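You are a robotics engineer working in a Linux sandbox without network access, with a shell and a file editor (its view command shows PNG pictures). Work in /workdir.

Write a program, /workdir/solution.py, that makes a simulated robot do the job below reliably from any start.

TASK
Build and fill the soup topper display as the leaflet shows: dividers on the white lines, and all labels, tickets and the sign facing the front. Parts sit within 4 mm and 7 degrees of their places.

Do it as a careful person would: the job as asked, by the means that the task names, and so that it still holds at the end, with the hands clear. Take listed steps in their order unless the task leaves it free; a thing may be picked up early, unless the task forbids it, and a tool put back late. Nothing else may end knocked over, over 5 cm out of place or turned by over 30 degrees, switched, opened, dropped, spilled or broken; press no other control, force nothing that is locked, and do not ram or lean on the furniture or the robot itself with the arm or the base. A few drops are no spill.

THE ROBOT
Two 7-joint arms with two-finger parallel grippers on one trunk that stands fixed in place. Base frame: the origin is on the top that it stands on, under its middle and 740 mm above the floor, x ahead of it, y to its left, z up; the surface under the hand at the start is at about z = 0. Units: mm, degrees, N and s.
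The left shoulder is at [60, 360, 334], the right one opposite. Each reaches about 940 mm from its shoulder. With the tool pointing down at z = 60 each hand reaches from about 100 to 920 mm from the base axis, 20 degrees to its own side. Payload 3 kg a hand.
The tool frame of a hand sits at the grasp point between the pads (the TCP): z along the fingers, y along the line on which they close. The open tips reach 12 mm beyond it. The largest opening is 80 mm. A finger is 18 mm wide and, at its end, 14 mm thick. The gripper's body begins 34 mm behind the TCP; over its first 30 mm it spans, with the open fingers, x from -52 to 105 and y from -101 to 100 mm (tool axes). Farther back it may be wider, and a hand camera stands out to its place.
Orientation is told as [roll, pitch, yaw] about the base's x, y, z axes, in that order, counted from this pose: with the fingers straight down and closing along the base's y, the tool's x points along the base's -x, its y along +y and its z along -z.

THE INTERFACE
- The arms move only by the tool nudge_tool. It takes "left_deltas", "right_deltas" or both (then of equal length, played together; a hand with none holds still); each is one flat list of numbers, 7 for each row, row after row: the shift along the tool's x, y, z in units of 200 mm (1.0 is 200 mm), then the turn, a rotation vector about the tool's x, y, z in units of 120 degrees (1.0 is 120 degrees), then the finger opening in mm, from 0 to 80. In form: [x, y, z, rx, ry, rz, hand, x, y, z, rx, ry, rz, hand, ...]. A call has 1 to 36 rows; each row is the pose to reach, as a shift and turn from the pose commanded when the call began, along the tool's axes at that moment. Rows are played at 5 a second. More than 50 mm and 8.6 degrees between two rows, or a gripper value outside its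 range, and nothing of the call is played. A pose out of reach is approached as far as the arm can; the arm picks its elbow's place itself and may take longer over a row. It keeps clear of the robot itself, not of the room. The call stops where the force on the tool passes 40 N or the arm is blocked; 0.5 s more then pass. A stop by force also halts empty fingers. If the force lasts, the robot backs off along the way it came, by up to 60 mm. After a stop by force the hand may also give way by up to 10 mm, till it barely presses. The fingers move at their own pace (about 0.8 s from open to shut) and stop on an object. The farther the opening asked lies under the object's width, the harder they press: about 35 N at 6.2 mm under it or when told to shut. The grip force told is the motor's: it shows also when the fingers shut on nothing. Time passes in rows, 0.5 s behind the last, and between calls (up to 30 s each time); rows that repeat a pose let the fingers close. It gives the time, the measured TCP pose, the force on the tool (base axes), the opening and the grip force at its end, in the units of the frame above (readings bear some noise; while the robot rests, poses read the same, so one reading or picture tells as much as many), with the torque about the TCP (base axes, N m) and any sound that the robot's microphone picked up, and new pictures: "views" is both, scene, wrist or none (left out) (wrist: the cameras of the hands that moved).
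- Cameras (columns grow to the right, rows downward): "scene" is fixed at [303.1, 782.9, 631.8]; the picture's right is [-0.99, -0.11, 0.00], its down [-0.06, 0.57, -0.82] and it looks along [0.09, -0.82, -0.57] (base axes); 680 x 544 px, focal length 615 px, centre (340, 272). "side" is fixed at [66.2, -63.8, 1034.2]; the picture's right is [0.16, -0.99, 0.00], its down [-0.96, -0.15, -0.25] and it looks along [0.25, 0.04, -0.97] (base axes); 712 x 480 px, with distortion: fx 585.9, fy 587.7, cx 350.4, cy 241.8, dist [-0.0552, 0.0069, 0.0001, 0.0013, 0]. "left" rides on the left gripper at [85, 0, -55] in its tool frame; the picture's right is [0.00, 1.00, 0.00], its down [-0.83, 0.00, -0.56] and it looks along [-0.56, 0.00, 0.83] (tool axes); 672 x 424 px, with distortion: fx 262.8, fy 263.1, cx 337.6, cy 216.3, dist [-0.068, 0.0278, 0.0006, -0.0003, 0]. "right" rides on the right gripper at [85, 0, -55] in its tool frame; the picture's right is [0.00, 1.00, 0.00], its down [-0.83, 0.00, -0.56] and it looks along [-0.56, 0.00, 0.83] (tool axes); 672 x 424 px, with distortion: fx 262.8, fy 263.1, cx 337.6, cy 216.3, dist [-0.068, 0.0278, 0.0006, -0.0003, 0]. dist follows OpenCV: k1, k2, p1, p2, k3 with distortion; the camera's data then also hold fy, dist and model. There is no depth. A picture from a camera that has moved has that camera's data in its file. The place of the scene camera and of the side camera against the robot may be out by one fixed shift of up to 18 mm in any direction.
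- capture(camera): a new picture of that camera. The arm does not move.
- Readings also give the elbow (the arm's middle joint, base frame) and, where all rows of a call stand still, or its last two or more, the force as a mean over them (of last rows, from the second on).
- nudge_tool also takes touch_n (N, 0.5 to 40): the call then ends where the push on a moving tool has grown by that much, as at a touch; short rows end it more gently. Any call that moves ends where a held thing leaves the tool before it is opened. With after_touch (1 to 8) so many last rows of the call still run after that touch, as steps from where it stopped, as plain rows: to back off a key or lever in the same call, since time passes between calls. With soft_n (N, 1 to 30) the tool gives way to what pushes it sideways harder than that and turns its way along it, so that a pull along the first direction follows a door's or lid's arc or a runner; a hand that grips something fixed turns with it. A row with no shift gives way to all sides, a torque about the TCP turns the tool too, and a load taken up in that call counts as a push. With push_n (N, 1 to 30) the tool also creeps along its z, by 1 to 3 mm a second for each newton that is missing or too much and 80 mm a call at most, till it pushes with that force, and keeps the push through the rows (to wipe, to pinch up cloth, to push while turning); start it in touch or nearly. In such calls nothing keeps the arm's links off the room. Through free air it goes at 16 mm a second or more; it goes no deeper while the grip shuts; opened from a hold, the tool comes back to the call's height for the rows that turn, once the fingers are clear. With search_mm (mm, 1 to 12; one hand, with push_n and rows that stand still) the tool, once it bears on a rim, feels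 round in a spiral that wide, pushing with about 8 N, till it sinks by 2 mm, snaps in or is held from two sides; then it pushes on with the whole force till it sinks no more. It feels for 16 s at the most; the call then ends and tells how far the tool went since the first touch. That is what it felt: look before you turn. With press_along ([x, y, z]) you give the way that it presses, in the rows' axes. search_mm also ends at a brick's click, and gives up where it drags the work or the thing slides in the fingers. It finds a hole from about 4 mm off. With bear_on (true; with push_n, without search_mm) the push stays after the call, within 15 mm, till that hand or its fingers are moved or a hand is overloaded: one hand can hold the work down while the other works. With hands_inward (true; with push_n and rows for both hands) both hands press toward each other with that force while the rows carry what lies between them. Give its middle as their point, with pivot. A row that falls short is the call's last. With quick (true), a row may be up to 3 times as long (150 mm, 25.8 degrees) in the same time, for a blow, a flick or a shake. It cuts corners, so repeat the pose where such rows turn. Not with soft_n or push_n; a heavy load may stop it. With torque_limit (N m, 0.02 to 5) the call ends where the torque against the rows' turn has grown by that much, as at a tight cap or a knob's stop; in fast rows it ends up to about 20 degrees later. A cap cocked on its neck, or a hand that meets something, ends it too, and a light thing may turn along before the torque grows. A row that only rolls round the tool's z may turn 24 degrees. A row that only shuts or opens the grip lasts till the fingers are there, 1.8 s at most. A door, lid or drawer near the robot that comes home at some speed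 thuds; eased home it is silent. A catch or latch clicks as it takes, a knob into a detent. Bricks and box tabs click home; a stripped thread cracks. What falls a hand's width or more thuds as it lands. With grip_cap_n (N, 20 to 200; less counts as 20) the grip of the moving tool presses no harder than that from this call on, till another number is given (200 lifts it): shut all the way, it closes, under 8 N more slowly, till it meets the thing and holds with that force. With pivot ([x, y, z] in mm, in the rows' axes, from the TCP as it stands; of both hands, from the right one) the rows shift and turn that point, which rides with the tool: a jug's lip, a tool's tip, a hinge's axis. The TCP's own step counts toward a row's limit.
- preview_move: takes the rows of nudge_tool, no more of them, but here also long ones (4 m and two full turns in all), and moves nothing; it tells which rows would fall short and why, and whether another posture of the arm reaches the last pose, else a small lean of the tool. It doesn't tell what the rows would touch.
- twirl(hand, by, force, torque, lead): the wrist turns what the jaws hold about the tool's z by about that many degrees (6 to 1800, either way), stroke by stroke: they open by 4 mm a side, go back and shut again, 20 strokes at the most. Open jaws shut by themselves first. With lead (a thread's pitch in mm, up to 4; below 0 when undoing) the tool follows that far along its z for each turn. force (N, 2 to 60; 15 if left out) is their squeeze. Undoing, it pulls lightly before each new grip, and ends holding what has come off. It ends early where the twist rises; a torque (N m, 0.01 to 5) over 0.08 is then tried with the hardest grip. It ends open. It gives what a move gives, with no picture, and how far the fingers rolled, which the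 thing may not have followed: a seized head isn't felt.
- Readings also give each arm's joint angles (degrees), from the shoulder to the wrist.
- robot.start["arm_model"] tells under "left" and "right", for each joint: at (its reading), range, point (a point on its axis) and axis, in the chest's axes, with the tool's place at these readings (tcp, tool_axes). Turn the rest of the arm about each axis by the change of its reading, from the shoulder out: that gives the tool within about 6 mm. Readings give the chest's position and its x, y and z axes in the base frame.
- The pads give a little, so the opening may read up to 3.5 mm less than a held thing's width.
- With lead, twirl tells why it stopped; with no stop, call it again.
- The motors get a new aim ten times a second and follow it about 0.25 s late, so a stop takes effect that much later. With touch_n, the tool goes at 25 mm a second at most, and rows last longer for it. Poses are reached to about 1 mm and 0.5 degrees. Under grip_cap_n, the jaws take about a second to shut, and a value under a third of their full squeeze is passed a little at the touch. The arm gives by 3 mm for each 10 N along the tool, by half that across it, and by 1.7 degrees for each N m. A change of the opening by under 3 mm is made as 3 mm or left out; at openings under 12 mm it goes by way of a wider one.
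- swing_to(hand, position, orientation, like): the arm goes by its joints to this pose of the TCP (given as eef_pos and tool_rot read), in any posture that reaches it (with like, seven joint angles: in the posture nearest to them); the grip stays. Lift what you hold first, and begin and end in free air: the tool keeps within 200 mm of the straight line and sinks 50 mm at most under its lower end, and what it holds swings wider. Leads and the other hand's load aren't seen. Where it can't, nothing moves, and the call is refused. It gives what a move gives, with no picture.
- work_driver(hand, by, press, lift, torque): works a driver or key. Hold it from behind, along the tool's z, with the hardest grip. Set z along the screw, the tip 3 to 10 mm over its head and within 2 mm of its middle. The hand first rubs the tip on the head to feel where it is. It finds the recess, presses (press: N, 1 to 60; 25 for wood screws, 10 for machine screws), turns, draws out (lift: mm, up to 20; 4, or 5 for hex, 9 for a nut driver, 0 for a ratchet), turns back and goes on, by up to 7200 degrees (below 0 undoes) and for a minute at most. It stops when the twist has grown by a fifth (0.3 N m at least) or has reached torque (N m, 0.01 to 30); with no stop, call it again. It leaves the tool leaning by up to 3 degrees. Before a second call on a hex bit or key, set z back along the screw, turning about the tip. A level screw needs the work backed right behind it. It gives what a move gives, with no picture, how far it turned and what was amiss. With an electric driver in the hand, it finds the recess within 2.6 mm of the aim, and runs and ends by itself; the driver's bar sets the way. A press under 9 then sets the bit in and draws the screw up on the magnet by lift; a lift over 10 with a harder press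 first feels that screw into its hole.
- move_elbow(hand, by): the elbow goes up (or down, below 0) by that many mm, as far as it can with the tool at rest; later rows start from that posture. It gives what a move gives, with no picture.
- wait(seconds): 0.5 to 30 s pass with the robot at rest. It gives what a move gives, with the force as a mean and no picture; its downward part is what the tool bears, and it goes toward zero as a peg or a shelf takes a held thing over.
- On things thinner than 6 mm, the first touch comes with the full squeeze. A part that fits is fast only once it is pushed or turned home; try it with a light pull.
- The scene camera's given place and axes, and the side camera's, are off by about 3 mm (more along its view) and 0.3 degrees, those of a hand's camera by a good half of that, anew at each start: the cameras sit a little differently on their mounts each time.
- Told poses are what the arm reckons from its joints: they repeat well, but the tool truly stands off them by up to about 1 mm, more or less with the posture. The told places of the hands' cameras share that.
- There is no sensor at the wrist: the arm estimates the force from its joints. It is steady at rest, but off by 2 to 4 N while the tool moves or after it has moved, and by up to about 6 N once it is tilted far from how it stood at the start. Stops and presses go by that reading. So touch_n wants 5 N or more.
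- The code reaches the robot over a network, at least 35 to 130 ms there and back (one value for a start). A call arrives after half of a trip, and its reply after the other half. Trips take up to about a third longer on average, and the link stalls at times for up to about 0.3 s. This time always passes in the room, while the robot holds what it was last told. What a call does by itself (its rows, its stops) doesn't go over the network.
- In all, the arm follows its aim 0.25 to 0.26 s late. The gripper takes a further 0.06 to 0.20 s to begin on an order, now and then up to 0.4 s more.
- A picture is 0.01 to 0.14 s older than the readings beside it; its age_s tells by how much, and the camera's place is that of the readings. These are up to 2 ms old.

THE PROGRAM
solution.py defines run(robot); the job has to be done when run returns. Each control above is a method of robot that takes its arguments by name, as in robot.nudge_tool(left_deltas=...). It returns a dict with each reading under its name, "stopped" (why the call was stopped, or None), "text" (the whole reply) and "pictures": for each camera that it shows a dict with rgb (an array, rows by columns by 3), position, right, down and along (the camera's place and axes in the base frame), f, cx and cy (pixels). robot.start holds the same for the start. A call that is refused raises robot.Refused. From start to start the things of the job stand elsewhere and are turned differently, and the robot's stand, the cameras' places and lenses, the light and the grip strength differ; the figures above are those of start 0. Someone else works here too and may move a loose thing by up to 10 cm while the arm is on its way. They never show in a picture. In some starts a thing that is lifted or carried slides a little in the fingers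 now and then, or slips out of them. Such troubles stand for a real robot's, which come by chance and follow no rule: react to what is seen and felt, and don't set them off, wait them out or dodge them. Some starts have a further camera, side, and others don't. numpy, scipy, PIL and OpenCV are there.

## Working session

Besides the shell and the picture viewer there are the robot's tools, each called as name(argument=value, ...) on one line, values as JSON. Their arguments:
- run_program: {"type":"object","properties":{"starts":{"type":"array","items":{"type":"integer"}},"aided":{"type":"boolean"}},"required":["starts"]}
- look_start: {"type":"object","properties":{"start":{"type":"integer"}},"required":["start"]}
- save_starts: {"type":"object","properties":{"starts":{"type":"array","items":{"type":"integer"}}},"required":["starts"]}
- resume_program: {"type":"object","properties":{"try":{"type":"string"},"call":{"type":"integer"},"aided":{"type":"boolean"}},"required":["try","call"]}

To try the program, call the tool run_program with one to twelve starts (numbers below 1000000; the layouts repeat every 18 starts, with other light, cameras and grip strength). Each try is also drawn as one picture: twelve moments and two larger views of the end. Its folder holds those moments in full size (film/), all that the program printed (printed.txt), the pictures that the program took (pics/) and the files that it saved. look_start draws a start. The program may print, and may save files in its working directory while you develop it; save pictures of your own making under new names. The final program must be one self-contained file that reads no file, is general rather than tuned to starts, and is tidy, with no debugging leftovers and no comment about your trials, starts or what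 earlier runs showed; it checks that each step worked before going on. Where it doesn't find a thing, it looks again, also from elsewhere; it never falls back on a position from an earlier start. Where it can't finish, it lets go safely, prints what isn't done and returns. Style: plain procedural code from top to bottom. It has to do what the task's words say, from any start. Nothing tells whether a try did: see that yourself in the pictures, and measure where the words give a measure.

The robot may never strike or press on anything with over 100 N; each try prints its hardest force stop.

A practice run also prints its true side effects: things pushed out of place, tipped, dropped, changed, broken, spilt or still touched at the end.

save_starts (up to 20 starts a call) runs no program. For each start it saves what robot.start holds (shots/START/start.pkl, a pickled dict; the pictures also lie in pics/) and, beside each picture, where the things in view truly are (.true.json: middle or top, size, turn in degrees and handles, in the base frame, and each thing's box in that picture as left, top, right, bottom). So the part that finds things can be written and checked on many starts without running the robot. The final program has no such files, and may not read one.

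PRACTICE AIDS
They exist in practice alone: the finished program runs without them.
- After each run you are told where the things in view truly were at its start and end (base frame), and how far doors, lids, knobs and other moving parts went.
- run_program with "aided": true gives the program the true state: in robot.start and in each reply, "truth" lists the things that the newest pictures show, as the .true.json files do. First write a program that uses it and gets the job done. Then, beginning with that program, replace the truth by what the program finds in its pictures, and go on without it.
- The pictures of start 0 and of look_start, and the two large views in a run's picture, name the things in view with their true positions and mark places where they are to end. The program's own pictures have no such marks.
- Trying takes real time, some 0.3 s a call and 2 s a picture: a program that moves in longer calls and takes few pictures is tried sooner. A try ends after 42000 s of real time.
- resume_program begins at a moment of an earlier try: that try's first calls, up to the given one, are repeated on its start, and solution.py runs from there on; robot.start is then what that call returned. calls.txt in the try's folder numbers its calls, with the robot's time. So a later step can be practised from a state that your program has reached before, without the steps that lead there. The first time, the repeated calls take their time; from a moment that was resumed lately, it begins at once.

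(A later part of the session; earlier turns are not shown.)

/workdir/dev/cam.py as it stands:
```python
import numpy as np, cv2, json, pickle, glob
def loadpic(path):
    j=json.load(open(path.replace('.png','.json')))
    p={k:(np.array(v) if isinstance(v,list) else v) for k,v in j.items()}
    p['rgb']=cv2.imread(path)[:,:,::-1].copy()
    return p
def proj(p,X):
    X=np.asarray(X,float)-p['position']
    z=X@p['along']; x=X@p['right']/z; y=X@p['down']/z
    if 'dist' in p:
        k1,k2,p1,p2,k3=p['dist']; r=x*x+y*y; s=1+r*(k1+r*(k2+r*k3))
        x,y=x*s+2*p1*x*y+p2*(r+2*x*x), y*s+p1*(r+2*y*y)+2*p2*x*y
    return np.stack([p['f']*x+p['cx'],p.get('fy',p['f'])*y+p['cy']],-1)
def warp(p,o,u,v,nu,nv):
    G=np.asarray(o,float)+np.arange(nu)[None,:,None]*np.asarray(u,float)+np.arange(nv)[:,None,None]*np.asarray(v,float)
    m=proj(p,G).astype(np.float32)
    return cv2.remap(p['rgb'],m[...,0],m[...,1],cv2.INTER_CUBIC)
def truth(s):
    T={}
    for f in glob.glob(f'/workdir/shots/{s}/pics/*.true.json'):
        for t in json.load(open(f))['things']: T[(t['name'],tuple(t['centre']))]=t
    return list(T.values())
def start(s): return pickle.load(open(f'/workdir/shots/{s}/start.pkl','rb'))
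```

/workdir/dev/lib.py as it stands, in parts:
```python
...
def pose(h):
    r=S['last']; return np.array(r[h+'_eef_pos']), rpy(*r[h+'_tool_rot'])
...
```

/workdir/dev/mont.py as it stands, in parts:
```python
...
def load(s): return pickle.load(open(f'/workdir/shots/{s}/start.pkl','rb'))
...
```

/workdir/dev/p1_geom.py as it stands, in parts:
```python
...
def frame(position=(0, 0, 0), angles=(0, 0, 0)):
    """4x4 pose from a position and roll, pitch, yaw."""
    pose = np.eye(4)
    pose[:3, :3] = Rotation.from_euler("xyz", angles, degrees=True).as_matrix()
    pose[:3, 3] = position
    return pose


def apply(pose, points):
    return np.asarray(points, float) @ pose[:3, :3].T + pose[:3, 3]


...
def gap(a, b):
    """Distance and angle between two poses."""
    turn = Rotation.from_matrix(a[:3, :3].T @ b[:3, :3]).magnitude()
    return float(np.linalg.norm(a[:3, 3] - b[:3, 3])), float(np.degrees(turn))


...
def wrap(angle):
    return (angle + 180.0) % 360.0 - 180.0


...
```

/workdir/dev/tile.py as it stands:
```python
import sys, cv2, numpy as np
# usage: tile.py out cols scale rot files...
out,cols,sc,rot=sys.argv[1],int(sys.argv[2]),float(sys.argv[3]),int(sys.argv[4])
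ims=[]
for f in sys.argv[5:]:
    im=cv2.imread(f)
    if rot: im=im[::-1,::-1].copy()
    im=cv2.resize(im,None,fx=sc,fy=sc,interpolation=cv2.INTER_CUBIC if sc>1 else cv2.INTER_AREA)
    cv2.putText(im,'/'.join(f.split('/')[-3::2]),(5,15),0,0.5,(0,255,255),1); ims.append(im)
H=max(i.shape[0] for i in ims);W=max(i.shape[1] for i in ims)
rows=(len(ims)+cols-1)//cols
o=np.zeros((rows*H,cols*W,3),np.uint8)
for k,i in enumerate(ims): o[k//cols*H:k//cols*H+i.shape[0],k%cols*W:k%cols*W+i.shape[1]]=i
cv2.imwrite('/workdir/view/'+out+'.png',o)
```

View /workdir/view/a.png

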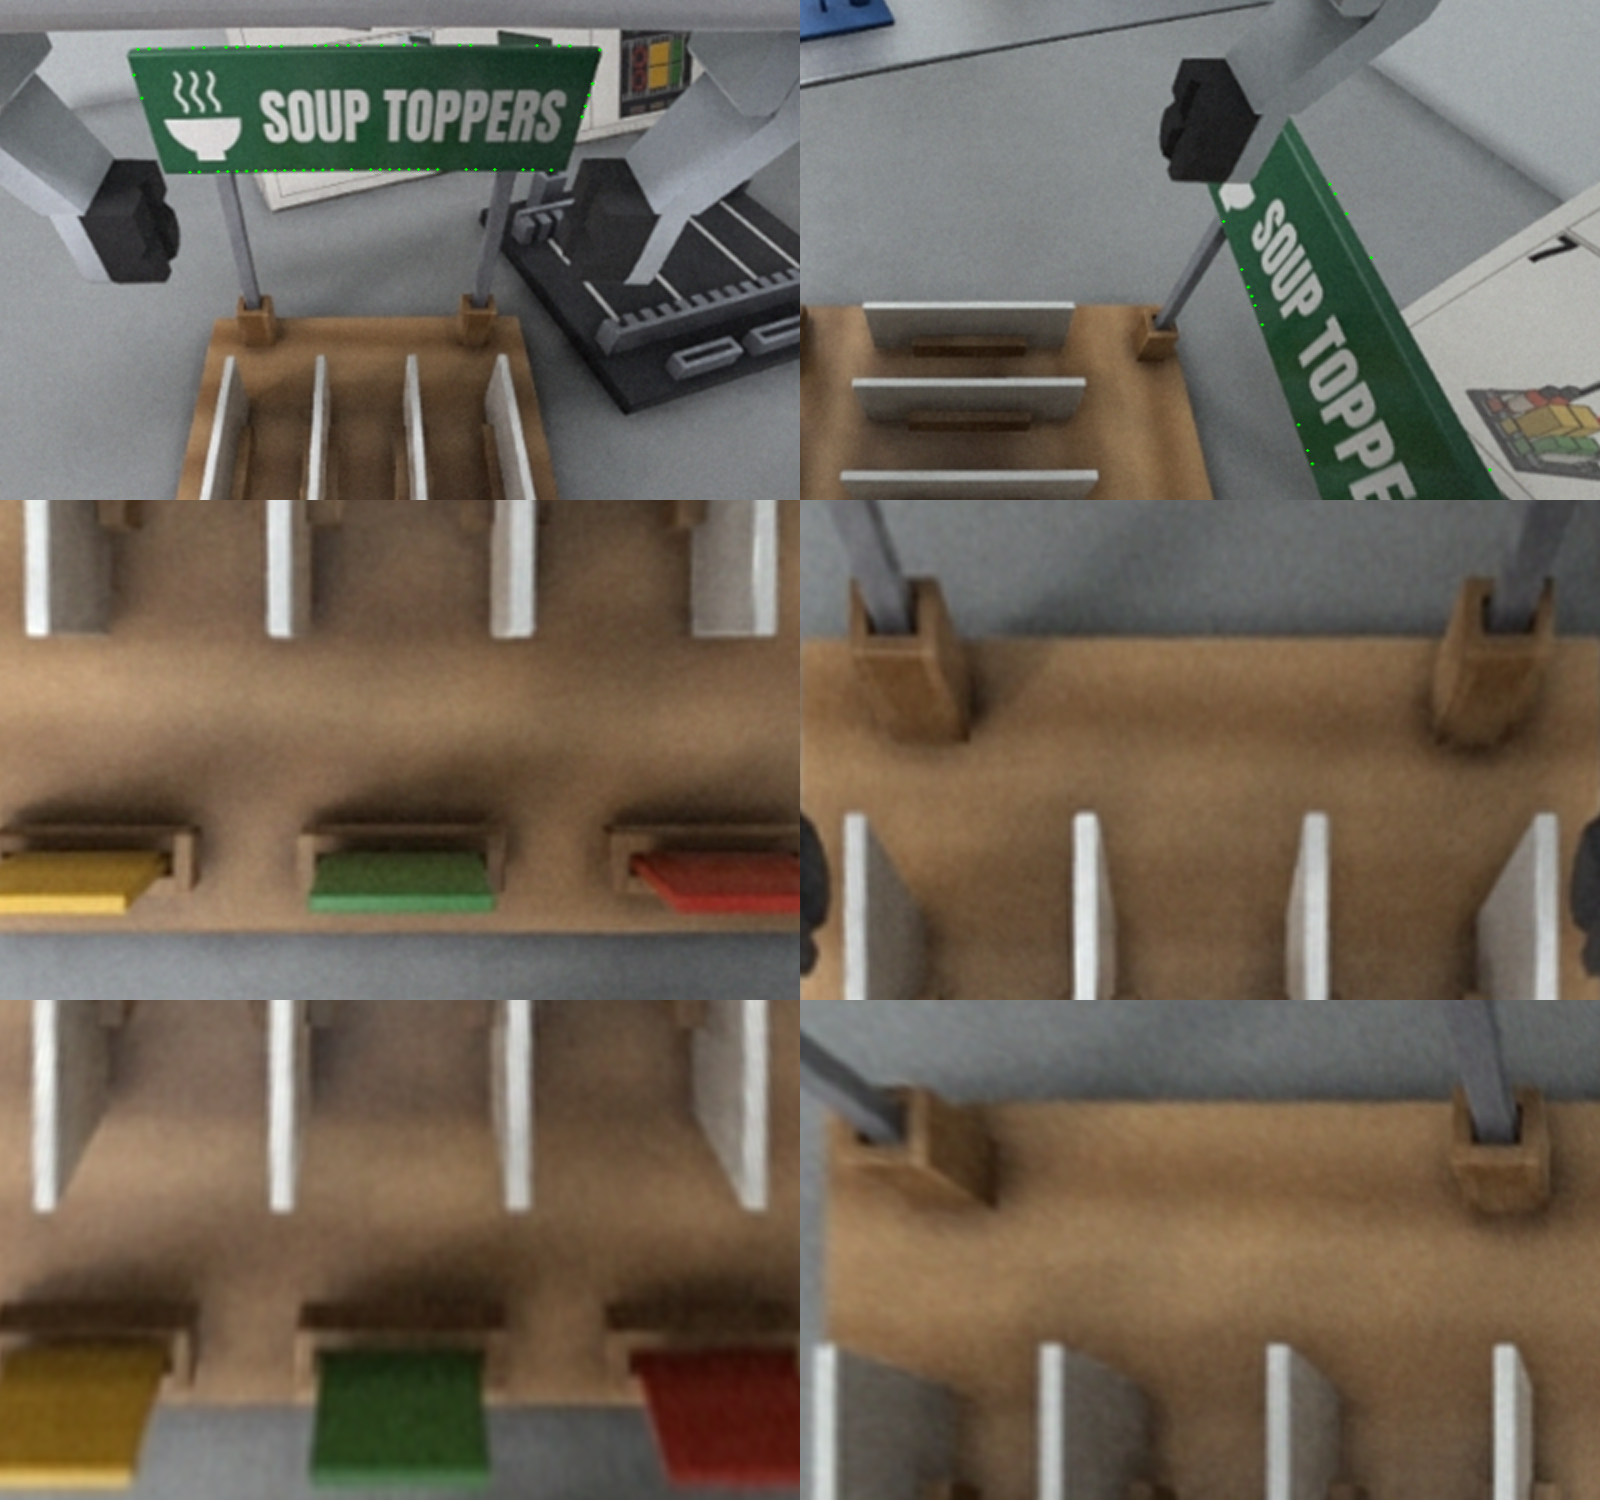

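```bash
cd /workdir && df -h . | tail -1 && cat runs/004_start14/calls.txt | head -8 | cut -c1-200 && ls runs/004_start14/pics | head -8 && cat runs/002_start0/pics/007_left.json && python3 - <<'E'
import pickle
s=pickle.load(open('shots/0/start.pkl','rb'))
print(list(s), list(s['pictures']['left']))
for j in s['arm_model']['left']['joints'] if 'joints' in s['arm_model']['left'] else [s['arm_model']['left']]: print(j)
print({k:v for k,v in s['arm_model']['left'].items() if k!='joints'})
E
cat runs/005_start14/printed.txt | head -12 | cut -c1-400
```

```text
/dev/vda        252G  1.7G   80G   2% /
1 2.2 s nudge_tool
2 4.9 s nudge_tool
3 7.3 s nudge_tool
4 9.2 s nudge_tool
5 9.2 s capture
6 11.4 s nudge_tool
7 11.5 s capture
8 13.0 s nudge_tool
000_left.json
000_left.png
000_right.json
000_right.png
000_scene.json
000_scene.png
000_side.json
000_side.png
{"position": [400.9, -89.5, 182.3], "right": [0.0053, 1.0, 0.0046], "down": [0.5835, -0.0069, 0.8121], "along": [0.8121, -0.0015, -0.5836], "f": 262.8, "cx": 337.6, "cy": 216.3, "fy": 263.1, "dist": [-0.068, 0.0278, 0.0006, -0.0003, 0], "model": "radial", "age_s": 0.034}['stopped', 'text', 'time_s', 'left_eef_pos', 'left_tool_rot', 'left_ft_force', 'left_ft_torque', 'left_grip_width', 'left_grasp_force', 'left_joint angles', 'left_elbow', 'right_eef_pos', 'right_tool_rot', 'right_ft_force', 'right_ft_torque', 'right_grip_width', 'right_grasp_force', 'right_joint angles', 'right_elbow', 'chest position', 'chest axes', 'pictures', 'arm_model'] ['position', 'right', 'down', 'along', 'f', 'cx', 'cy', 'fy', 'dist', 'model', 'age_s', 'rgb']
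{'at': [3.04, -3.68, 1.7, 122.2, 0.12, 61.44, 4.66], 'range': [[-164.0, 164.0], [-99.0, 99.0], [-164.0, 164.0], [6.0, 174.0], [-164.0, 164.0], [-33.0, 179.0], [-209.0, 119.0]], 'point': [[60.0, 360.0, 0.0], [60.0, 360.0, 0.0], [39.8, 361.1, 315.4], [121.8, 354.3, 320.7], [497.3, 323.3, 209.8], [497.3, 323.3, 209.8], [585.1, 316.1, 102.8]], 'axis': [[0.0, 0.0, -1.0], [0.0531, 0.9986, 0.0], [0.0641, -0.0034, -0.9979], [0.0827, 0.9966, 0.0019], [-0.8757, 0.0718, 0.4775], [0.0817, 0.9967, 0.0001], [-0.0006, 0.0, 1.0]], 'slides': [False, False, False, False, False, False, False], 'tcp': [585.1, 316.1, 2.8], 'tool_axes': [[-1.0, 0.0005, -0.0006], [0.0005, 1.0, 0.0], [0.0006, 0.0, -1.0]]}
{'at': [3.04, -3.68, 1.7, 122.2, 0.12, 61.44, 4.66], 'range': [[-164.0, 164.0], [-99.0, 99.0], [-164.0, 164.0], [6.0, 174.0], [-164.0, 164.0], [-33.0, 179.0], [-209.0, 119.0]], 'point': [[60.0, 360.0, 0.0], [60.0, 360.0, 0.0], [39.8, 361.1, 315.4], [121.8, 354.3, 320.7], [497.3, 323.3, 209.8], [497.3, 323.3, 209.8], [585.1, 316.1, 102.8]], 'axis': [[0.0, 0.0, -1.0], [0.0531, 0.9986, 0.0], [0.0641, -0.0034, -0.9979], [0.0827, 0.9966, 0.0019], [-0.8757, 0.0718, 0.4775], [0.0817, 0.9967, 0.0001], [-0.0006, 0.0, 1.0]], 'slides': [False, False, False, False, False, False, False], 'tcp': [585.1, 316.1, 2.8], 'tool_axes': [[-1.0, 0.0005, -0.0006], [0.0005, 1.0, 0.0], [0.0006, 0.0, -1.0]]}
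right [ 400 -130  300] err [-0.3 -0.5 -0.6] [ 0.  -0.1  0. ] F [-1.7, -0.3, -1.0] w 80.1 0.1   1.8
left [400 200 350] err [ 0.   0.1 -0.3] [ 0.  -0.1  0. ] F [1.4, -1.0, 0.3] w 80.1 0.1   3.3
left [400 130 400] err [ 0.3  0.  -0.4] [ 0.  -0.   0.1] F [1.5, -2.7, -2.0] w 80.1 0.0   7.1
right [ 400 -130  300] err [-0.3 -0.2  0. ] [0. 0. 0.] F [-1.6, 0.3, -1.4] w 30.0 0.0   9.1
right [ 400 -110  300] err [-0.3  0.2 -0.2] [-0.2  0.   0. ] F [-1.2, -1.2, -1.8] w 30.0 0.1   12.5
right [ 400 -110  300] err [-0.2 -0.2 -0.3] [-0.2  0.   0. ] F [-1.2, -1.3, -1.4] w 80.1 0.1   14.3
right [ 400 -130  300] err [-0.5 -0.7 -0.3] [ 0.1 -0.1 -0.1] F [-0.5, -0.6, -1.5] w 80.1 0.0   17.7
right [ 400 -130  300] err [-0.3 -0.7 -0.2] [0. 0. 0.] F [-1.5, -0.9, -1.9] w 80.1 0.0   21.1
right [ 420 -330  330] err [-0.2 -0.5  0. ] [ 0.2 -0.  -0.1] F [-1.8, 0.6, -1.5] w 80.1 0.0   24.4
left [420 330 330] err [0.3 0.  0.1] [-0.2  0.1  0.1] F [0.1, -1.0, 0.2] w 80.1 0.1   28.2
time 14.64190673828125
own 0 45 0  r120:60 r150:40 r180:30 r210:20 r240:10 r270:0  3: the arm would meet the robot's body; short by 10.0 mm and 0.0 degrees; no clear postur
```

```bash
cd /workdir && cat > dev/p0_head.py <<'E'
"""Build and fill the soup topper display.

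Everything is found with the hand cameras by fitting solid models to the pictures. Each part is
looked at before it is gripped, measured in the fingers and against the base before it is set in,
and checked once it is let go. Units are mm, degrees and N. A thing's own frame has its origin
under its middle, z up and its front towards -x.
"""
from types import SimpleNamespace

import cv2
import numpy as np
from scipy.ndimage import gaussian_filter1d
from scipy.optimize import least_squares
from scipy.spatial.transform import Rotation
E
cat > dev/p2_move.py <<'E'
# ---------------------------------------------------------------- moving the arms

DOWN = np.diag([-1.0, 1.0, -1.0, 1.0])
SIDE = {"left": 1, "right": -1}


def tool_at(station):
    """Tool pose of a station: x, y, z, roll, pitch and a yaw that is not wrapped."""
    return frame(station[:3], station[3:]) @ DOWN


def tool_now(cell, hand):
    return tool_at([*cell.readings[hand + "_eef_pos"], *cell.readings[hand + "_tool_rot"]])


def station_of(cell, hand, pose, roll_joint=-45.0):
    """The station of a tool pose whose yaw keeps the last joint nearest to the given angle."""
    angles = Rotation.from_matrix((pose @ DOWN)[:3, :3]).as_euler("xyz", degrees=True)
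    outward = apply(pose, (0, 0, -200)) - cell.shoulder[hand]
    middle = np.degrees(np.arctan2(outward[1], outward[0])) + SIDE[hand] * roll_joint
    return np.r_[pose[:3, 3], angles[:2], middle + wrap(angles[2] - middle)]


def station_now(cell, hand):
    return station_of(cell, hand, tool_now(cell, hand), cell.readings[hand + "_joint angles"][6])


def between(stations, step, turn):
    """Stations along a path, without its first, no farther apart than step and turn."""
    path = []
    for a, b in zip(stations, stations[1:]):
        change = np.subtract(b, a)
        count = int(max(np.linalg.norm(change[:3]) / step, np.linalg.norm(change[3:]) / turn)) + 1
        path += [a + change * (k + 1) / count for k in range(count)]
    return path


def rows_for(cell, hand, path):
    back = np.linalg.inv(tool_now(cell, hand))
    rows = []
    for station in path:
        local = back @ tool_at(station)
        turn = Rotation.from_matrix(local[:3, :3]).as_rotvec(degrees=True)
        rows += [*local[:3, 3] / 200, *turn / 120, cell.opening[hand]]
    return {hand + "_deltas": [float(value) for value in rows]}


def move(cell, hand, stations, step=40.0, **options):
    """Go through the stations; True if the hand got to the last one without a stop."""
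    path = between([station_now(cell, hand), *stations], step, 7.5)
    path.append(path[-1])
    while path:
        count = len(path) if len(path) <= 22 else 20
        cell.readings = cell.robot.nudge_tool(**rows_for(cell, hand, path[:count]), **options)
        shift, turn = gap(tool_now(cell, hand), tool_at(path[count - 1]))
        if cell.readings["stopped"] or shift > 3 or turn > 1 + 0.5 * (count < len(path)) + 1:
            return False
        path = path[count:]
    return True


def set_fingers(cell, hand, opening, **options):
    """Open or shut the fingers on the spot; gives the opening that they end with."""
    cell.opening[hand] = float(np.clip(opening, 0, 80))
    rows = rows_for(cell, hand, [station_now(cell, hand)] * 3)
    cell.readings = cell.robot.nudge_tool(**rows, **options)
    return cell.readings[hand + "_grip_width"]


def in_reach(cell, hand, stations):
    path = between([station_now(cell, hand), *stations], 400.0, 60.0)
    try:
        return "fall short" not in cell.robot.preview_move(**rows_for(cell, hand, path))["text"]
    except cell.robot.Refused:
        return False
E
cat > dev/rec.py <<'E'
# development only: records every call of a try
import pickle as _pickle, time as _time
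class _Rec:
    def __init__(s, robot):
        s._r=robot; s.start=robot.start; s.Refused=robot.Refused; s._f=open('rec.pkl','wb'); s.n=0; s.truth=robot.start.get('truth'); s._put('start',{},robot.start)
    def _put(s,name,kw,r):
        if isinstance(r,dict) and r.get('pictures'):
            r=dict(r); r['pictures']={k:{**p,'rgb':cv2.imencode('.png',p['rgb'],[cv2.IMWRITE_PNG_COMPRESSION,1])[1]} for k,p in r['pictures'].items()}
        _pickle.dump((name,kw,r),s._f); s._f.flush()
    def __getattr__(s,name):
        def call(**kw):
            try: r=getattr(s._r,name)(**kw)
            except s.Refused as e:
                s._put(name,kw,'refused: '+str(e)); log('REFUSED',name,str(e)[:200]); raise
            s.n+=1
            if r.get('truth'): s.truth=r['truth']
            s._put(name,kw,r)
            if r.get('stopped'): log('   stop:',r['stopped'][:150])
            for l in r['text'].split('\n'):
                if name!='preview_move' and ('reach' in l or 'hear' in l or 'sound' in l.lower()): log('   text:',l[:200])
            return r
        return call
_log=[None,None]
def log(*a):
    if _log[0] is None: _log[0]=open('log.txt','w')
    a=[np.round(x,1).tolist() if isinstance(x,(np.ndarray,float)) else x for x in a]
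    print('[%d]'%(_log[1].n if _log[1] else 0),*a,file=_log[0],flush=True)
_run=run
def run(robot):
    import traceback
    _log[1]=_Rec(robot); t=_time.process_time()
    try: _run(_log[1])
    except Exception:
        log(traceback.format_exc()); print(traceback.format_exc()[-400:])
    log('cpu',_time.process_time()-t)
E
cat > dev/load.py <<'E'
import pickle, cv2, glob
def load(run,pics=True):
    if not run.startswith('/'): run=glob.glob('/workdir/runs/'+run)[0]
    f=open(run+'/rec.pkl','rb'); out=[]
    while True:
        try: n,kw,r=pickle.load(f)
        except (EOFError,pickle.UnpicklingError): return out
        if pics and isinstance(r,dict):
            for p in (r.get('pictures') or {}).values(): p['rgb']=cv2.imdecode(p['rgb'],1)
        out.append((n,kw,r))
E
cat > dev/x_survey.py <<'E'
def run(robot):
    cell=SimpleNamespace(robot=robot,readings=robot.start,opening={'left':80,'right':80},shoulder={'left':np.array([60,360,334.]),'right':np.array([60,-360,334.])})
    for hand,sts in (('left',[(430,280,400,0,30,0),(400,190,380,0,10,-90),(420,260,360,0,5,-180),(330,600,420,0,0,0)]),('right',[(430,-280,400,0,30,0),(400,-250,380,0,15,-85),(400,-200,380,0,15,90),(450,-250,360,0,5,180)])):
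        for s in sts:
            ok=move(cell,hand,[np.array(s,float)]); log(hand,s,ok,station_now(cell,hand),cell.readings[hand+'_joint angles'])
            robot.capture(camera=hand)
    log(robot.preview_move(**rows_for(cell,'right',[np.array([400,-250,300,0,0,100.]),np.array([100,-350,100,0,0,100.])]))['text'])
    log(robot.preview_move(**rows_for(cell,'right',[np.array([400,-250,300,0,0,100.])]))['text'])
E
cat dev/p0_head.py dev/p1_geom.py dev/p2_move.py dev/x_survey.py dev/rec.py > solution.py
```

```text
(no output)
```

run_program(starts=[2,4,5,14,15,17])

```text
start 2: the program ran to its end; ended at 31 s after 20 calls; force stops 0; side effects: none; picture: runs/007_start2/film.png
truly, at the start (base frame, mm): lane divider middle [288.0, 349.0, 29.0], turned -56.0 degrees; lane divider middle [311.0, 314.0, 29.0], turned -56.0 degrees; lane divider middle [335.0, 279.0, 29.0], turned -56.0 degrees; lane divider middle [358.0, 244.0, 29.0], turned -56.0 degrees; header sign middle [407.0, 352.0, 83.0], turned -56.0 degrees; herb salt carton middle [575.0, -325.0, 31.0], turned -23.0 degrees; herb salt carton middle [211.0, -137.0, 31.0], turned -152.0 degrees; green price ticket middle [241.0, 243.0, 30.0], turned -56.0 degrees; crouton carton middle [367.0, -137.0, 46.0], turned -167.0 degrees; crouton carton middle [199.0, -235.0, 46.0], turned 144.0 degrees; yellow price ticket middle [206.0, 295.0, 30.0], turned -56.0 degrees; chili oil bottle middle [421.0, -335.0, 53.0], turned -172.0 degrees; chili oil bottle middle [319.0, -335.0, 53.0], turned -77.0 degrees; red price ticket middle [276.0, 190.0, 30.0], turned -56.0 degrees; leaflet middle [593.0, 35.0, 133.0], turned -88.0 degrees; parts block middle [323.0, 297.0, 18.0], turned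 -56.0 degrees
truly, at the end (base frame, mm): lane divider middle [288.0, 349.0, 29.0], turned -56.0 degrees; lane divider middle [311.0, 314.0, 29.0], turned -56.0 degrees; lane divider middle [335.0, 279.0, 29.0], turned -56.0 degrees; lane divider middle [358.0, 244.0, 29.0], turned -56.0 degrees; header sign middle [407.0, 352.0, 83.0], turned -56.0 degrees; herb salt carton middle [575.0, -325.0, 31.0], turned -23.0 degrees; herb salt carton middle [211.0, -137.0, 31.0], turned -152.0 degrees; green price ticket middle [241.0, 243.0, 30.0], turned -56.0 degrees; crouton carton middle [367.0, -137.0, 46.0], turned -167.0 degrees; crouton carton middle [199.0, -235.0, 46.0], turned 144.0 degrees; yellow price ticket middle [206.0, 295.0, 30.0], turned -56.0 degrees; chili oil bottle middle [421.0, -335.0, 53.0], turned -172.0 degrees; chili oil bottle middle [319.0, -335.0, 53.0], turned -77.0 degrees; red price ticket middle [276.0, 190.0, 30.0], turned -56.0 degrees; leaflet middle [593.0, 35.0, 133.0], turned -88.0 degrees; display base middle [368.0, 8.0, 20.0], turned -90.0 degrees

start 4: the program ran to its end; ended at 30 s after 20 calls; force stops 0; side effects: none; picture: runs/007_start4/film.png
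truly, at the start (base frame, mm): lane divider middle [315.0, 309.0, 29.0], turned -94.0 degrees; lane divider middle [312.0, 267.0, 29.0], turned -94.0 degrees; lane divider middle [309.0, 225.0, 29.0], turned -94.0 degrees; lane divider middle [306.0, 183.0, 29.0], turned -94.0 degrees; header sign middle [411.0, 239.0, 83.0], turned -94.0 degrees; herb salt carton middle [514.0, -332.0, 31.0], turned -87.0 degrees; herb salt carton middle [399.0, -321.0, 31.0], turned -29.0 degrees; green price ticket middle [213.0, 252.0, 30.0], turned -94.0 degrees; crouton carton middle [306.0, -343.0, 46.0], turned 135.0 degrees; yellow price ticket middle [217.0, 315.0, 30.0], turned -94.0 degrees; chili oil bottle middle [392.0, -223.0, 53.0], turned 13.0 degrees; chili oil bottle middle [275.0, 41.0, 53.0], turned 2.0 degrees; red price ticket middle [209.0, 190.0, 30.0], turned -94.0 degrees; leaflet middle [641.0, 103.0, 133.0], turned -87.0 degrees; display base middle [418.0, 8.0, 20.0], turned -90.0 degrees
truly, at the end (base frame, mm): lane divider middle [315.0, 309.0, 29.0], turned -94.0 degrees; lane divider middle [312.0, 267.0, 29.0], turned -94.0 degrees; lane divider middle [309.0, 225.0, 29.0], turned -94.0 degrees; lane divider middle [306.0, 183.0, 29.0], turned -94.0 degrees; header sign middle [411.0, 239.0, 83.0], turned -94.0 degrees; herb salt carton middle [514.0, -332.0, 31.0], turned -87.0 degrees; herb salt carton middle [399.0, -321.0, 31.0], turned -29.0 degrees; green price ticket middle [213.0, 252.0, 30.0], turned -94.0 degrees; crouton carton middle [208.0, -311.0, 46.0], turned 161.0 degrees; crouton carton middle [306.0, -343.0, 46.0], turned 135.0 degrees; yellow price ticket middle [217.0, 315.0, 30.0], turned -94.0 degrees; chili oil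 bottle middle [392.0, -223.0, 53.0], turned 13.0 degrees; chili oil bottle middle [275.0, 41.0, 53.0], turned 2.0 degrees; red price ticket middle [209.0, 190.0, 30.0], turned -94.0 degrees; display base middle [418.0, 8.0, 20.0], turned -90.0 degrees

start 5: the program ran to its end; ended at 30 s after 20 calls; force stops 0; side effects: none; picture: runs/007_start5/film.png
truly, at the start (base frame, mm): lane divider middle [298.0, 305.0, 29.0], turned -64.0 degrees; lane divider middle [316.0, 267.0, 29.0], turned -64.0 degrees; lane divider middle [335.0, 229.0, 29.0], turned -64.0 degrees; lane divider middle [353.0, 192.0, 29.0], turned -64.0 degrees; header sign middle [416.0, 292.0, 83.0], turned -64.0 degrees; herb salt carton middle [226.0, -106.0, 31.0], turned -129.0 degrees; herb salt carton middle [327.0, -287.0, 31.0], turned -123.0 degrees; green price ticket middle [237.0, 206.0, 30.0], turned -64.0 degrees; crouton carton middle [320.0, -485.0, 46.0], turned -130.0 degrees; crouton carton middle [105.0, -223.0, 46.0], turned 158.0 degrees; yellow price ticket middle [210.0, 262.0, 30.0], turned -64.0 degrees; chili oil bottle middle [401.0, -399.0, 53.0], turned 138.0 degrees; chili oil bottle middle [317.0, -190.0, 53.0], turned 106.0 degrees; red price ticket middle [265.0, 149.0, 30.0], turned -64.0 degrees; leaflet middle [613.0, -151.0, 133.0], turned -96.0 degrees; display base middle [368.0, -42.0, 20.0], turned -90.0 degrees
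truly, at the end (base frame, mm): lane divider middle [298.0, 305.0, 29.0], turned -64.0 degrees; lane divider middle [316.0, 267.0, 29.0], turned -64.0 degrees; lane divider middle [335.0, 229.0, 29.0], turned -64.0 degrees; lane divider middle [353.0, 192.0, 29.0], turned -64.0 degrees; header sign middle [416.0, 292.0, 83.0], turned -64.0 degrees; herb salt carton middle [226.0, -106.0, 31.0], turned -129.0 degrees; herb salt carton middle [327.0, -287.0, 31.0], turned -123.0 degrees; green price ticket middle [237.0, 206.0, 30.0], turned -64.0 degrees; crouton carton middle [320.0, -485.0, 46.0], turned -130.0 degrees; crouton carton middle [105.0, -223.0, 46.0], turned 158.0 degrees; yellow price ticket middle [210.0, 262.0, 30.0], turned -64.0 degrees; chili oil bottle middle [401.0, -399.0, 53.0], turned 138.0 degrees; chili oil bottle middle [317.0, -190.0, 53.0], turned 106.0 degrees; red price ticket middle [265.0, 149.0, 30.0], turned -64.0 degrees; leaflet middle [613.0, -151.0, 133.0], turned -96.0 degrees; display base middle [368.0, -42.0, 20.0], turned -90.0 degrees

start 14: the program ran to its end; ended at 30 s after 20 calls; force stops 0; side effects: none; picture: runs/007_start14/film.png
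truly, at the start (base frame, mm): lane divider middle [297.0, 364.0, 29.0], turned -109.0 degrees; lane divider middle [284.0, 325.0, 29.0], turned -109.0 degrees; lane divider middle [270.0, 285.0, 29.0], turned -109.0 degrees; lane divider middle [257.0, 245.0, 29.0], turned -109.0 degrees; header sign middle [372.0, 272.0, 83.0], turned -109.0 degrees; herb salt carton middle [279.0, -108.0, 31.0], turned 36.0 degrees; herb salt carton middle [317.0, -211.0, 31.0], turned -108.0 degrees; green price ticket middle [184.0, 336.0, 30.0], turned -109.0 degrees; crouton carton middle [417.0, -246.0, 46.0], turned 167.0 degrees; crouton carton middle [405.0, -369.0, 46.0], turned -119.0 degrees; yellow price ticket middle [204.0, 396.0, 30.0], turned -109.0 degrees; chili oil bottle middle [359.0, -138.0, 53.0], turned 32.0 degrees; chili oil bottle middle [218.0, -217.0, 53.0], turned -35.0 degrees; red price ticket middle [164.0, 276.0, 30.0], turned -109.0 degrees; leaflet middle [619.0, 91.0, 133.0], turned -87.0 degrees; display base middle [368.0, 58.0, 20.0], turned -90.0 degrees
truly, at the end (base frame, mm): lane divider middle [297.0, 364.0, 29.0], turned -109.0 degrees; lane divider middle [284.0, 325.0, 29.0], turned -109.0 degrees; lane divider middle [270.0, 285.0, 29.0], turned -109.0 degrees; lane divider middle [257.0, 245.0, 29.0], turned -109.0 degrees; header sign middle [372.0, 272.0, 83.0], turned -109.0 degrees; herb salt carton middle [279.0, -108.0, 31.0], turned 36.0 degrees; herb salt carton middle [317.0, -211.0, 31.0], turned -108.0 degrees; green price ticket middle [184.0, 336.0, 30.0], turned -109.0 degrees; crouton carton middle [417.0, -246.0, 46.0], turned 167.0 degrees; crouton carton middle [405.0, -369.0, 46.0], turned -119.0 degrees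; yellow price ticket middle [204.0, 396.0, 30.0], turned -109.0 degrees; chili oil bottle middle [359.0, -138.0, 53.0], turned 32.0 degrees; chili oil bottle middle [218.0, -217.0, 53.0], turned -35.0 degrees; red price ticket middle [164.0, 276.0, 30.0], turned -109.0 degrees

start 15: the program ran to its end; ended at 31 s after 20 calls; force stops 0; side effects: none; picture: runs/007_start15/film.png
truly, at the start (base frame, mm): lane divider middle [185.0, 230.0, 29.0], turned -88.0 degrees; lane divider middle [186.0, 188.0, 29.0], turned -88.0 degrees; lane divider middle [188.0, 146.0, 29.0], turned -88.0 degrees; lane divider middle [189.0, 104.0, 29.0], turned -88.0 degrees; header sign middle [287.0, 171.0, 83.0], turned -88.0 degrees; herb salt carton middle [402.0, -366.0, 31.0], turned -86.0 degrees; herb salt carton middle [223.0, -401.0, 31.0], turned 121.0 degrees; green price ticket middle [89.0, 164.0, 30.0], turned -88.0 degrees; crouton carton middle [79.0, -106.0, 46.0], turned -136.0 degrees; crouton carton middle [81.0, -238.0, 46.0], turned -12.0 degrees; yellow price ticket middle [87.0, 227.0, 30.0], turned -88.0 degrees; chili oil bottle middle [186.0, -252.0, 53.0], turned 149.0 degrees; chili oil bottle middle [346.0, -243.0, 53.0], turned -119.0 degrees; red price ticket middle [91.0, 101.0, 30.0], turned -88.0 degrees; leaflet middle [510.0, 25.0, 133.0], turned -97.0 degrees; display base middle [268.0, -42.0, 20.0], turned -90.0 degrees
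truly, at the end (base frame, mm): lane divider middle [185.0, 230.0, 29.0], turned -88.0 degrees; lane divider middle [186.0, 188.0, 29.0], turned -88.0 degrees; lane divider middle [188.0, 146.0, 29.0], turned -88.0 degrees; lane divider middle [189.0, 104.0, 29.0], turned -88.0 degrees; header sign middle [287.0, 171.0, 83.0], turned -88.0 degrees; herb salt carton middle [402.0, -366.0, 31.0], turned -86.0 degrees; herb salt carton middle [223.0, -401.0, 31.0], turned 121.0 degrees; green price ticket middle [89.0, 164.0, 30.0], turned -88.0 degrees; crouton carton middle [79.0, -106.0, 46.0], turned -136.0 degrees; crouton carton middle [81.0, -238.0, 46.0], turned -12.0 degrees; yellow price ticket middle [87.0, 227.0, 30.0], turned -88.0 degrees; chili oil bottle middle [186.0, -252.0, 53.0], turned 149.0 degrees; chili oil bottle middle [346.0, -243.0, 53.0], turned -119.0 degrees; red price ticket middle [91.0, 101.0, 30.0], turned -88.0 degrees; leaflet middle [510.0, 25.0, 133.0], turned -97.0 degrees; display base middle [268.0, -42.0, 20.0], turned -90.0 degrees

start 17: the program ran to its end; ended at 31 s after 20 calls; force stops 0; side effects: none; picture: runs/007_start17/film.png
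truly, at the start (base frame, mm): lane divider middle [329.0, 345.0, 29.0], turned -107.0 degrees; lane divider middle [317.0, 305.0, 29.0], turned -107.0 degrees; lane divider middle [304.0, 265.0, 29.0], turned -107.0 degrees; lane divider middle [291.0, 225.0, 29.0], turned -107.0 degrees; header sign middle [406.0, 255.0, 83.0], turned -107.0 degrees; herb salt carton middle [211.0, -99.0, 31.0], turned 65.0 degrees; herb salt carton middle [283.0, -77.0, 31.0], turned 64.0 degrees; green price ticket middle [217.0, 315.0, 30.0], turned -107.0 degrees; crouton carton middle [327.0, -438.0, 46.0], turned 119.0 degrees; crouton carton middle [345.0, -188.0, 46.0], turned -163.0 degrees; yellow price ticket middle [236.0, 375.0, 30.0], turned -107.0 degrees; chili oil bottle middle [283.0, 23.0, 53.0], turned 9.0 degrees; chili oil bottle middle [394.0, -303.0, 53.0], turned -99.0 degrees; red price ticket middle [198.0, 255.0, 30.0], turned -107.0 degrees; leaflet middle [652.0, -125.0, 133.0], turned -84.0 degrees; display base middle [418.0, 8.0, 20.0], turned -90.0 degrees
truly, at the end (base frame, mm): lane divider middle [329.0, 345.0, 29.0], turned -107.0 degrees; lane divider middle [317.0, 305.0, 29.0], turned -107.0 degrees; lane divider middle [304.0, 265.0, 29.0], turned -107.0 degrees; lane divider middle [291.0, 225.0, 29.0], turned -107.0 degrees; header sign middle [406.0, 255.0, 83.0], turned -107.0 degrees; herb salt carton middle [211.0, -99.0, 31.0], turned 65.0 degrees; herb salt carton middle [283.0, -77.0, 31.0], turned 64.0 degrees; green price ticket middle [217.0, 315.0, 30.0], turned -107.0 degrees; crouton carton middle [327.0, -438.0, 46.0], turned 119.0 degrees; crouton carton middle [345.0, -188.0, 46.0], turned -163.0 degrees; yellow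 price ticket middle [236.0, 375.0, 30.0], turned -107.0 degrees; chili oil bottle middle [283.0, 23.0, 53.0], turned 9.0 degrees; chili oil bottle middle [394.0, -303.0, 53.0], turned -99.0 degrees; red price ticket middle [198.0, 255.0, 30.0], turned -107.0 degrees; leaflet middle [652.0, -125.0, 133.0], turned -84.0 degrees; display base middle [418.0, 8.0, 20.0], turned -90.0 degrees
```

```bash
cd /workdir && cat runs/007_start15/log.txt | cut -c1-330; python3 dev/tile.py a 3 0.9 1 $(ls runs/007_start15/pics/*.png | grep -v 000_); python3 dev/tile.py b 3 0.9 1 runs/007_start{2,4,5,14,15,17}/pics/010_right.png runs/007_start{2,4,5,14,15,17}/pics/002_left.png; ls runs/007_start15/pics | tr '\n' ' '
```

```text
[1] left (430, 280, 400, 0, 30, 0) True [429.6, 279.9, 400.1, -0.2, 30.2, 0.0] [20.8, -12.6, -10.5, 120.0, 3.6, 102.0, 11.1]
[3] left (400, 190, 380, 0, 10, -90) True [400.6, 189.9, 379.8, 0.3, 10.1, -90.2] [39.8, -28.8, -7.8, 139.2, -12.8, 75.1, -53.2]
[5] left (420, 260, 360, 0, 5, -180) True [419.1, 259.9, 359.7, 0.1, 4.7, -179.8] [53.9, -42.4, -32.9, 148.0, -25.7, 67.1, -142.5]
[8] left (330, 600, 420, 0, 0, 0) True [329.9, 600.3, 420.3, 0.1, -0.1, 0.0] [-9.0, -40.7, -25.4, 139.2, -16.6, 79.0, -25.5]
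[10] right (430, -280, 400, 0, 30, 0) True [430.1, -279.8, 399.7, -0.0, 29.9, -0.2] [6.0, -12.5, 3.1, 120.1, 5.3, 101.9, 8.8]
[12] right (400, -250, 380, 0, 15, -85) True [399.1, -250.7, 380.2, 0.1, 15.0, -84.7] [-5.9, -38.9, 13.8, 147.1, 24.8, 72.6, 81.8]
[15] right (400, -200, 380, 0, 15, 90) True [399.4, -200.4, 379.8, -0.0, 15.0, 89.9] [25.6, -27.9, 5.2, 138.7, -10.8, 77.0, -56.7]
[17] right (450, -250, 360, 0, 5, 180) True [449.7, -250.0, 360.4, 0.2, 4.9, 180.0] [41.7, -31.7, -22.8, 144.1, -15.6, 61.8, -151.4]
[19] right hand would fall short: row 2 (row 2: joint 4 at its end (1 is at the shoulder); short by 234.0 mm and 0.0 degrees; no clear posture reaches the last pose from here)
[20] every row is in reach
[20] cpu 0.3
000_left.json 000_left.png 000_right.json 000_right.png 000_scene.json 000_scene.png 000_side.json 000_side.png 002_left.json 002_left.png 005_left.json 005_left.png 007_left.json 007_left.png 011_left.json 011_left.png 013_right.json 013_right.png 016_right.json 016_right.png 020_right.json 020_right.png 022_right.json 022_right.png [ WARN:0@0.006] global loadsave.cpp:275 findDecoder imread_('runs/007_start2/pics/010_right.png'): can't open/read file: check file path/integrity
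Traceback (most recent call last):
  File "/workdir/dev/tile.py", line 7, in <module>
    if rot: im=im[::-1,::-1].copy()
               ~~^^^^^^^^^^^
TypeError: 'NoneType' object is not subscriptable
```

View /workdir/view/a.png

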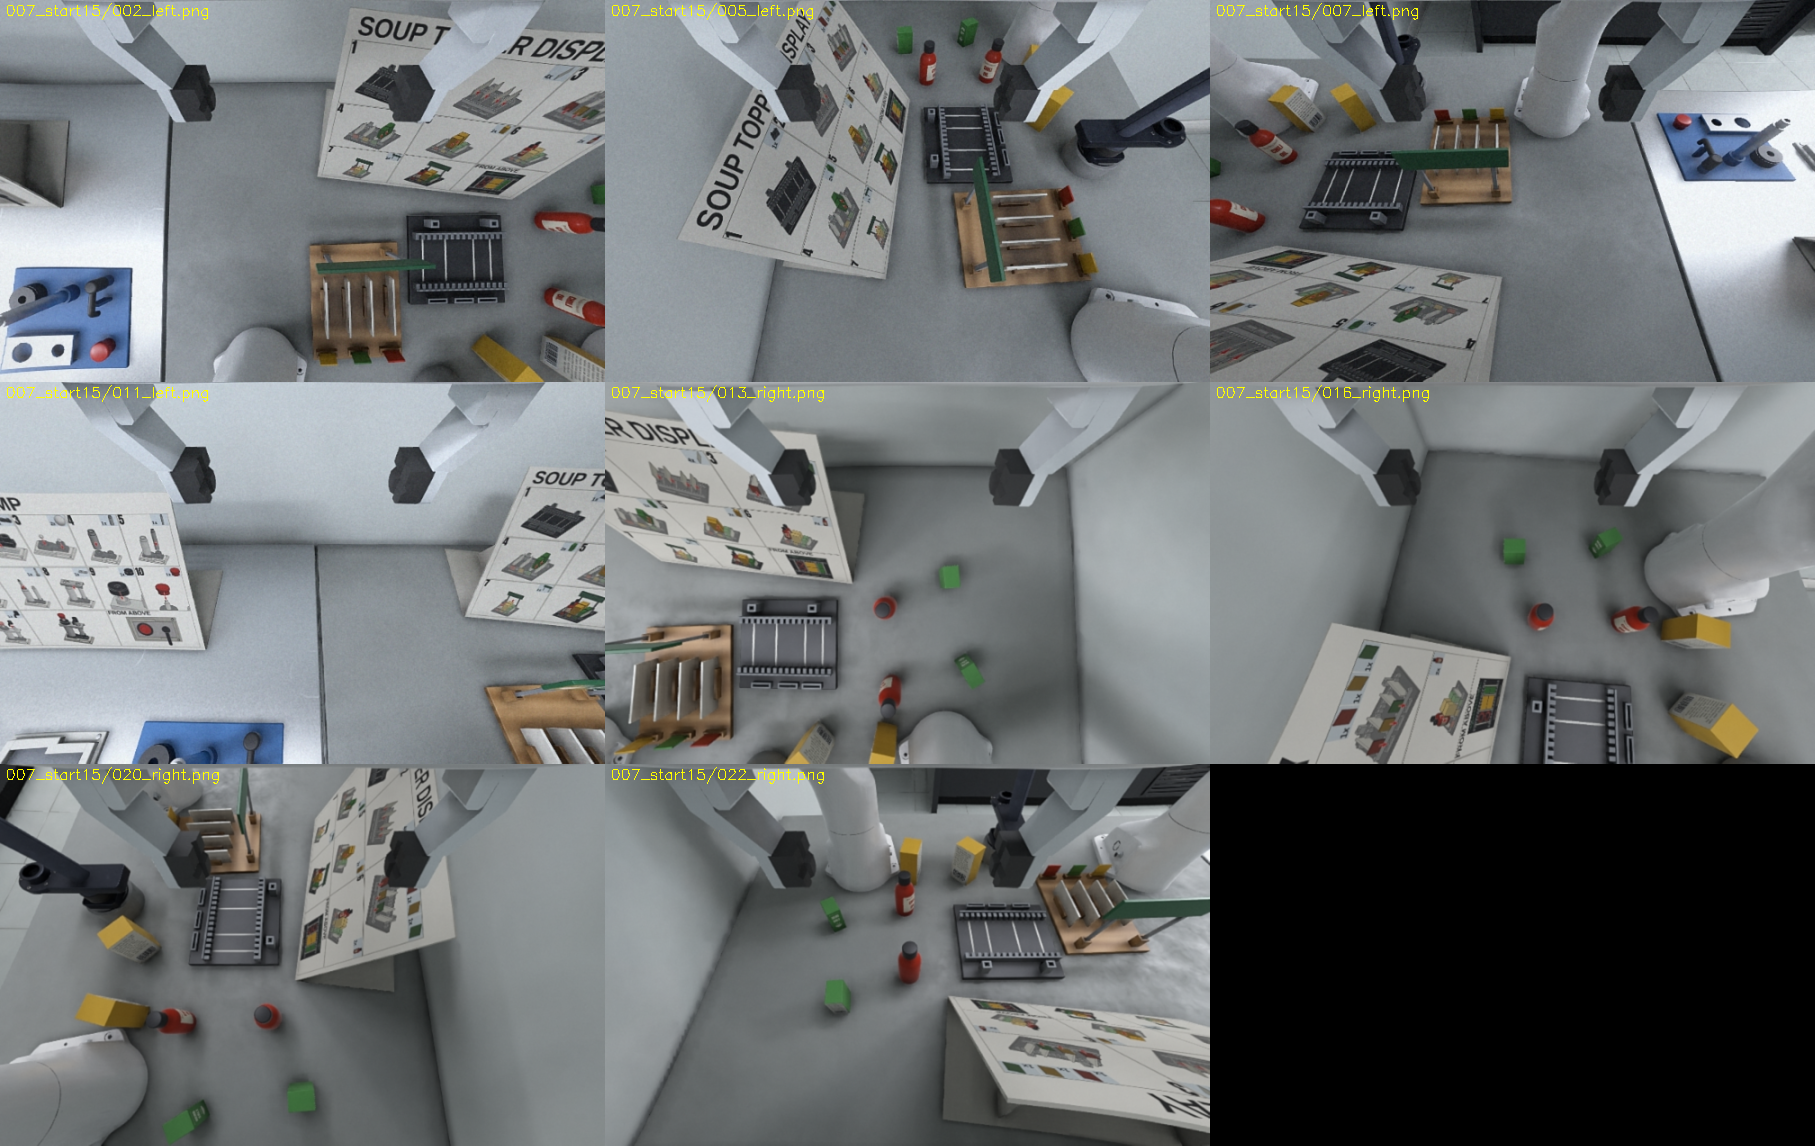

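View /workdir/view/b.png

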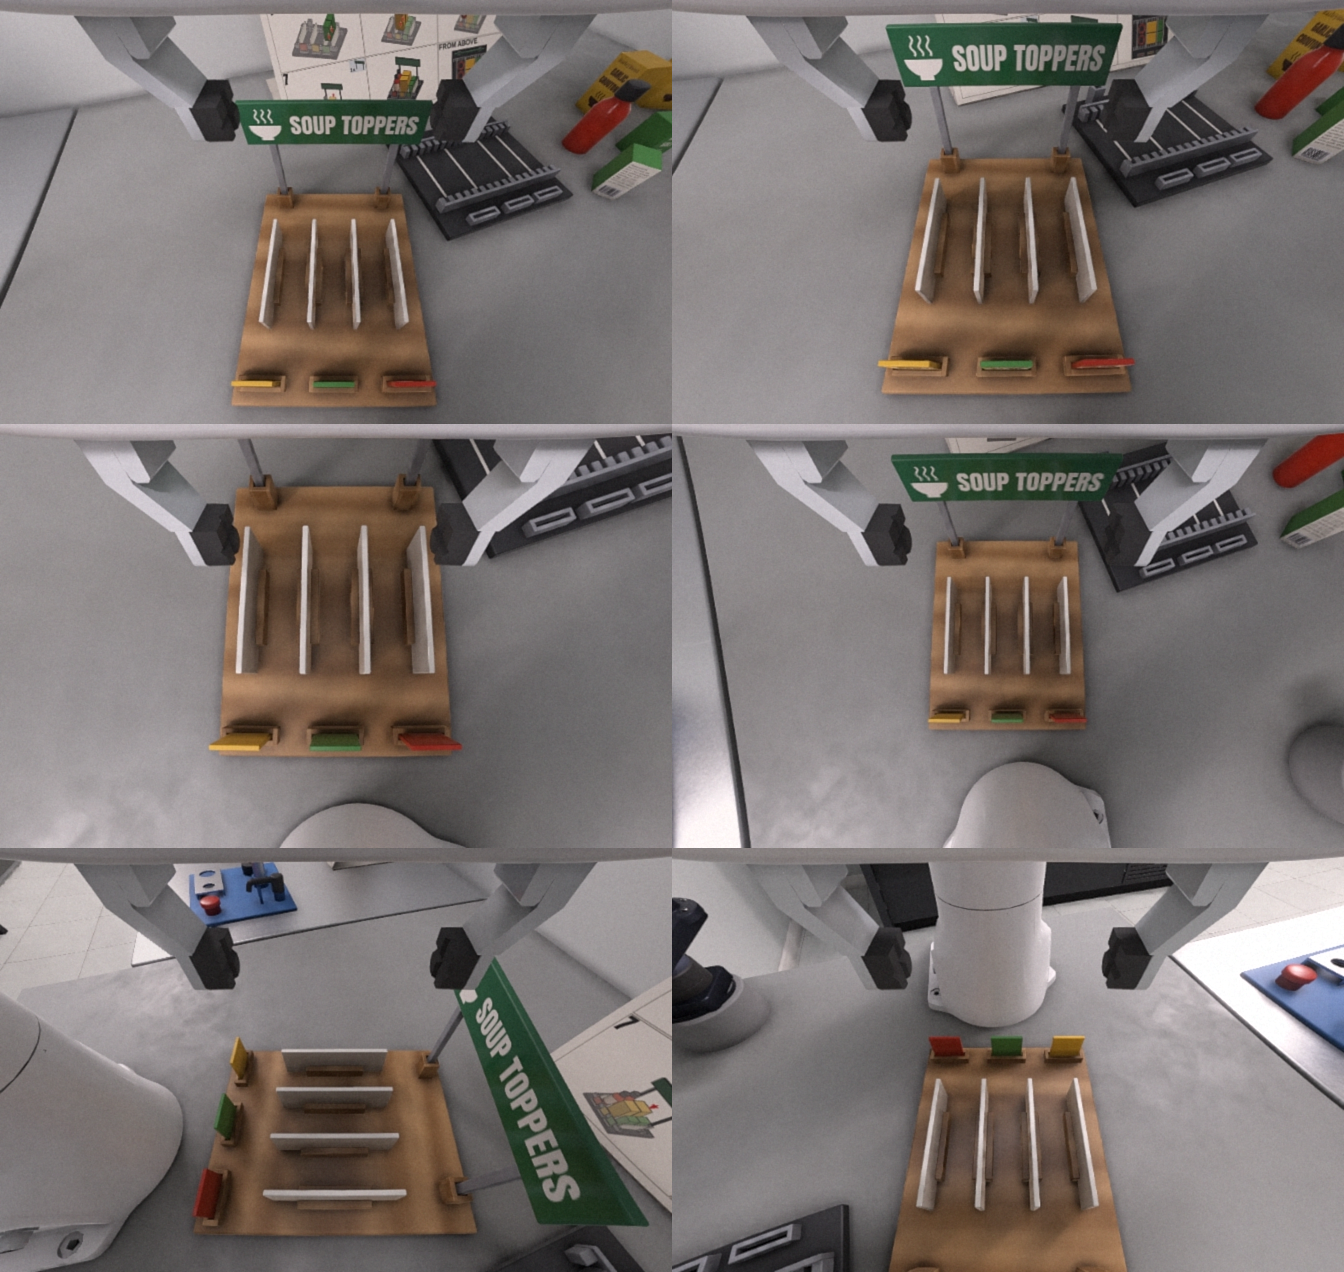

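```bash
cd /workdir && python3 dev/tile.py b 3 0.85 1 runs/007_start{2,4,5,14,15,17}/pics/013_right.png runs/007_start{2,4,5,14,15,17}/pics/002_left.png; python3 - <<'E'
import sys; sys.path.insert(0,'dev')
from cam import *
o=[]
for s,b in ((2,(368,8)),(4,(418,8)),(14,(368,58)),(15,(268,-42))):
    p=loadpic(f'runs/007_start{s}/pics/013_right.png')
    im=warp(p,(b[0]+500,b[1]+100,0),(0,-2,0),(-2,0,0),420,450)[...,::-1].copy()
    im=np.clip(im*(130/np.median(im)),0,255).astype(np.uint8)
    for k in range(0,9):
        cv2.line(im,(50+50*k,0),(50+50*k,8),(0,255,255),1); cv2.putText(im,str(-100*k),(38+50*k,20),0,.35,(0,255,255)); cv2.line(im,(410,50*k),(420,50*k),(0,255,255),1); cv2.putText(im,str(500-100*k),(380,50*k+4),0,.35,(0,255,255))
    o.append(im)
cv2.imwrite('view/a.png',np.hstack(o))
E
```

```text
(no output)
```

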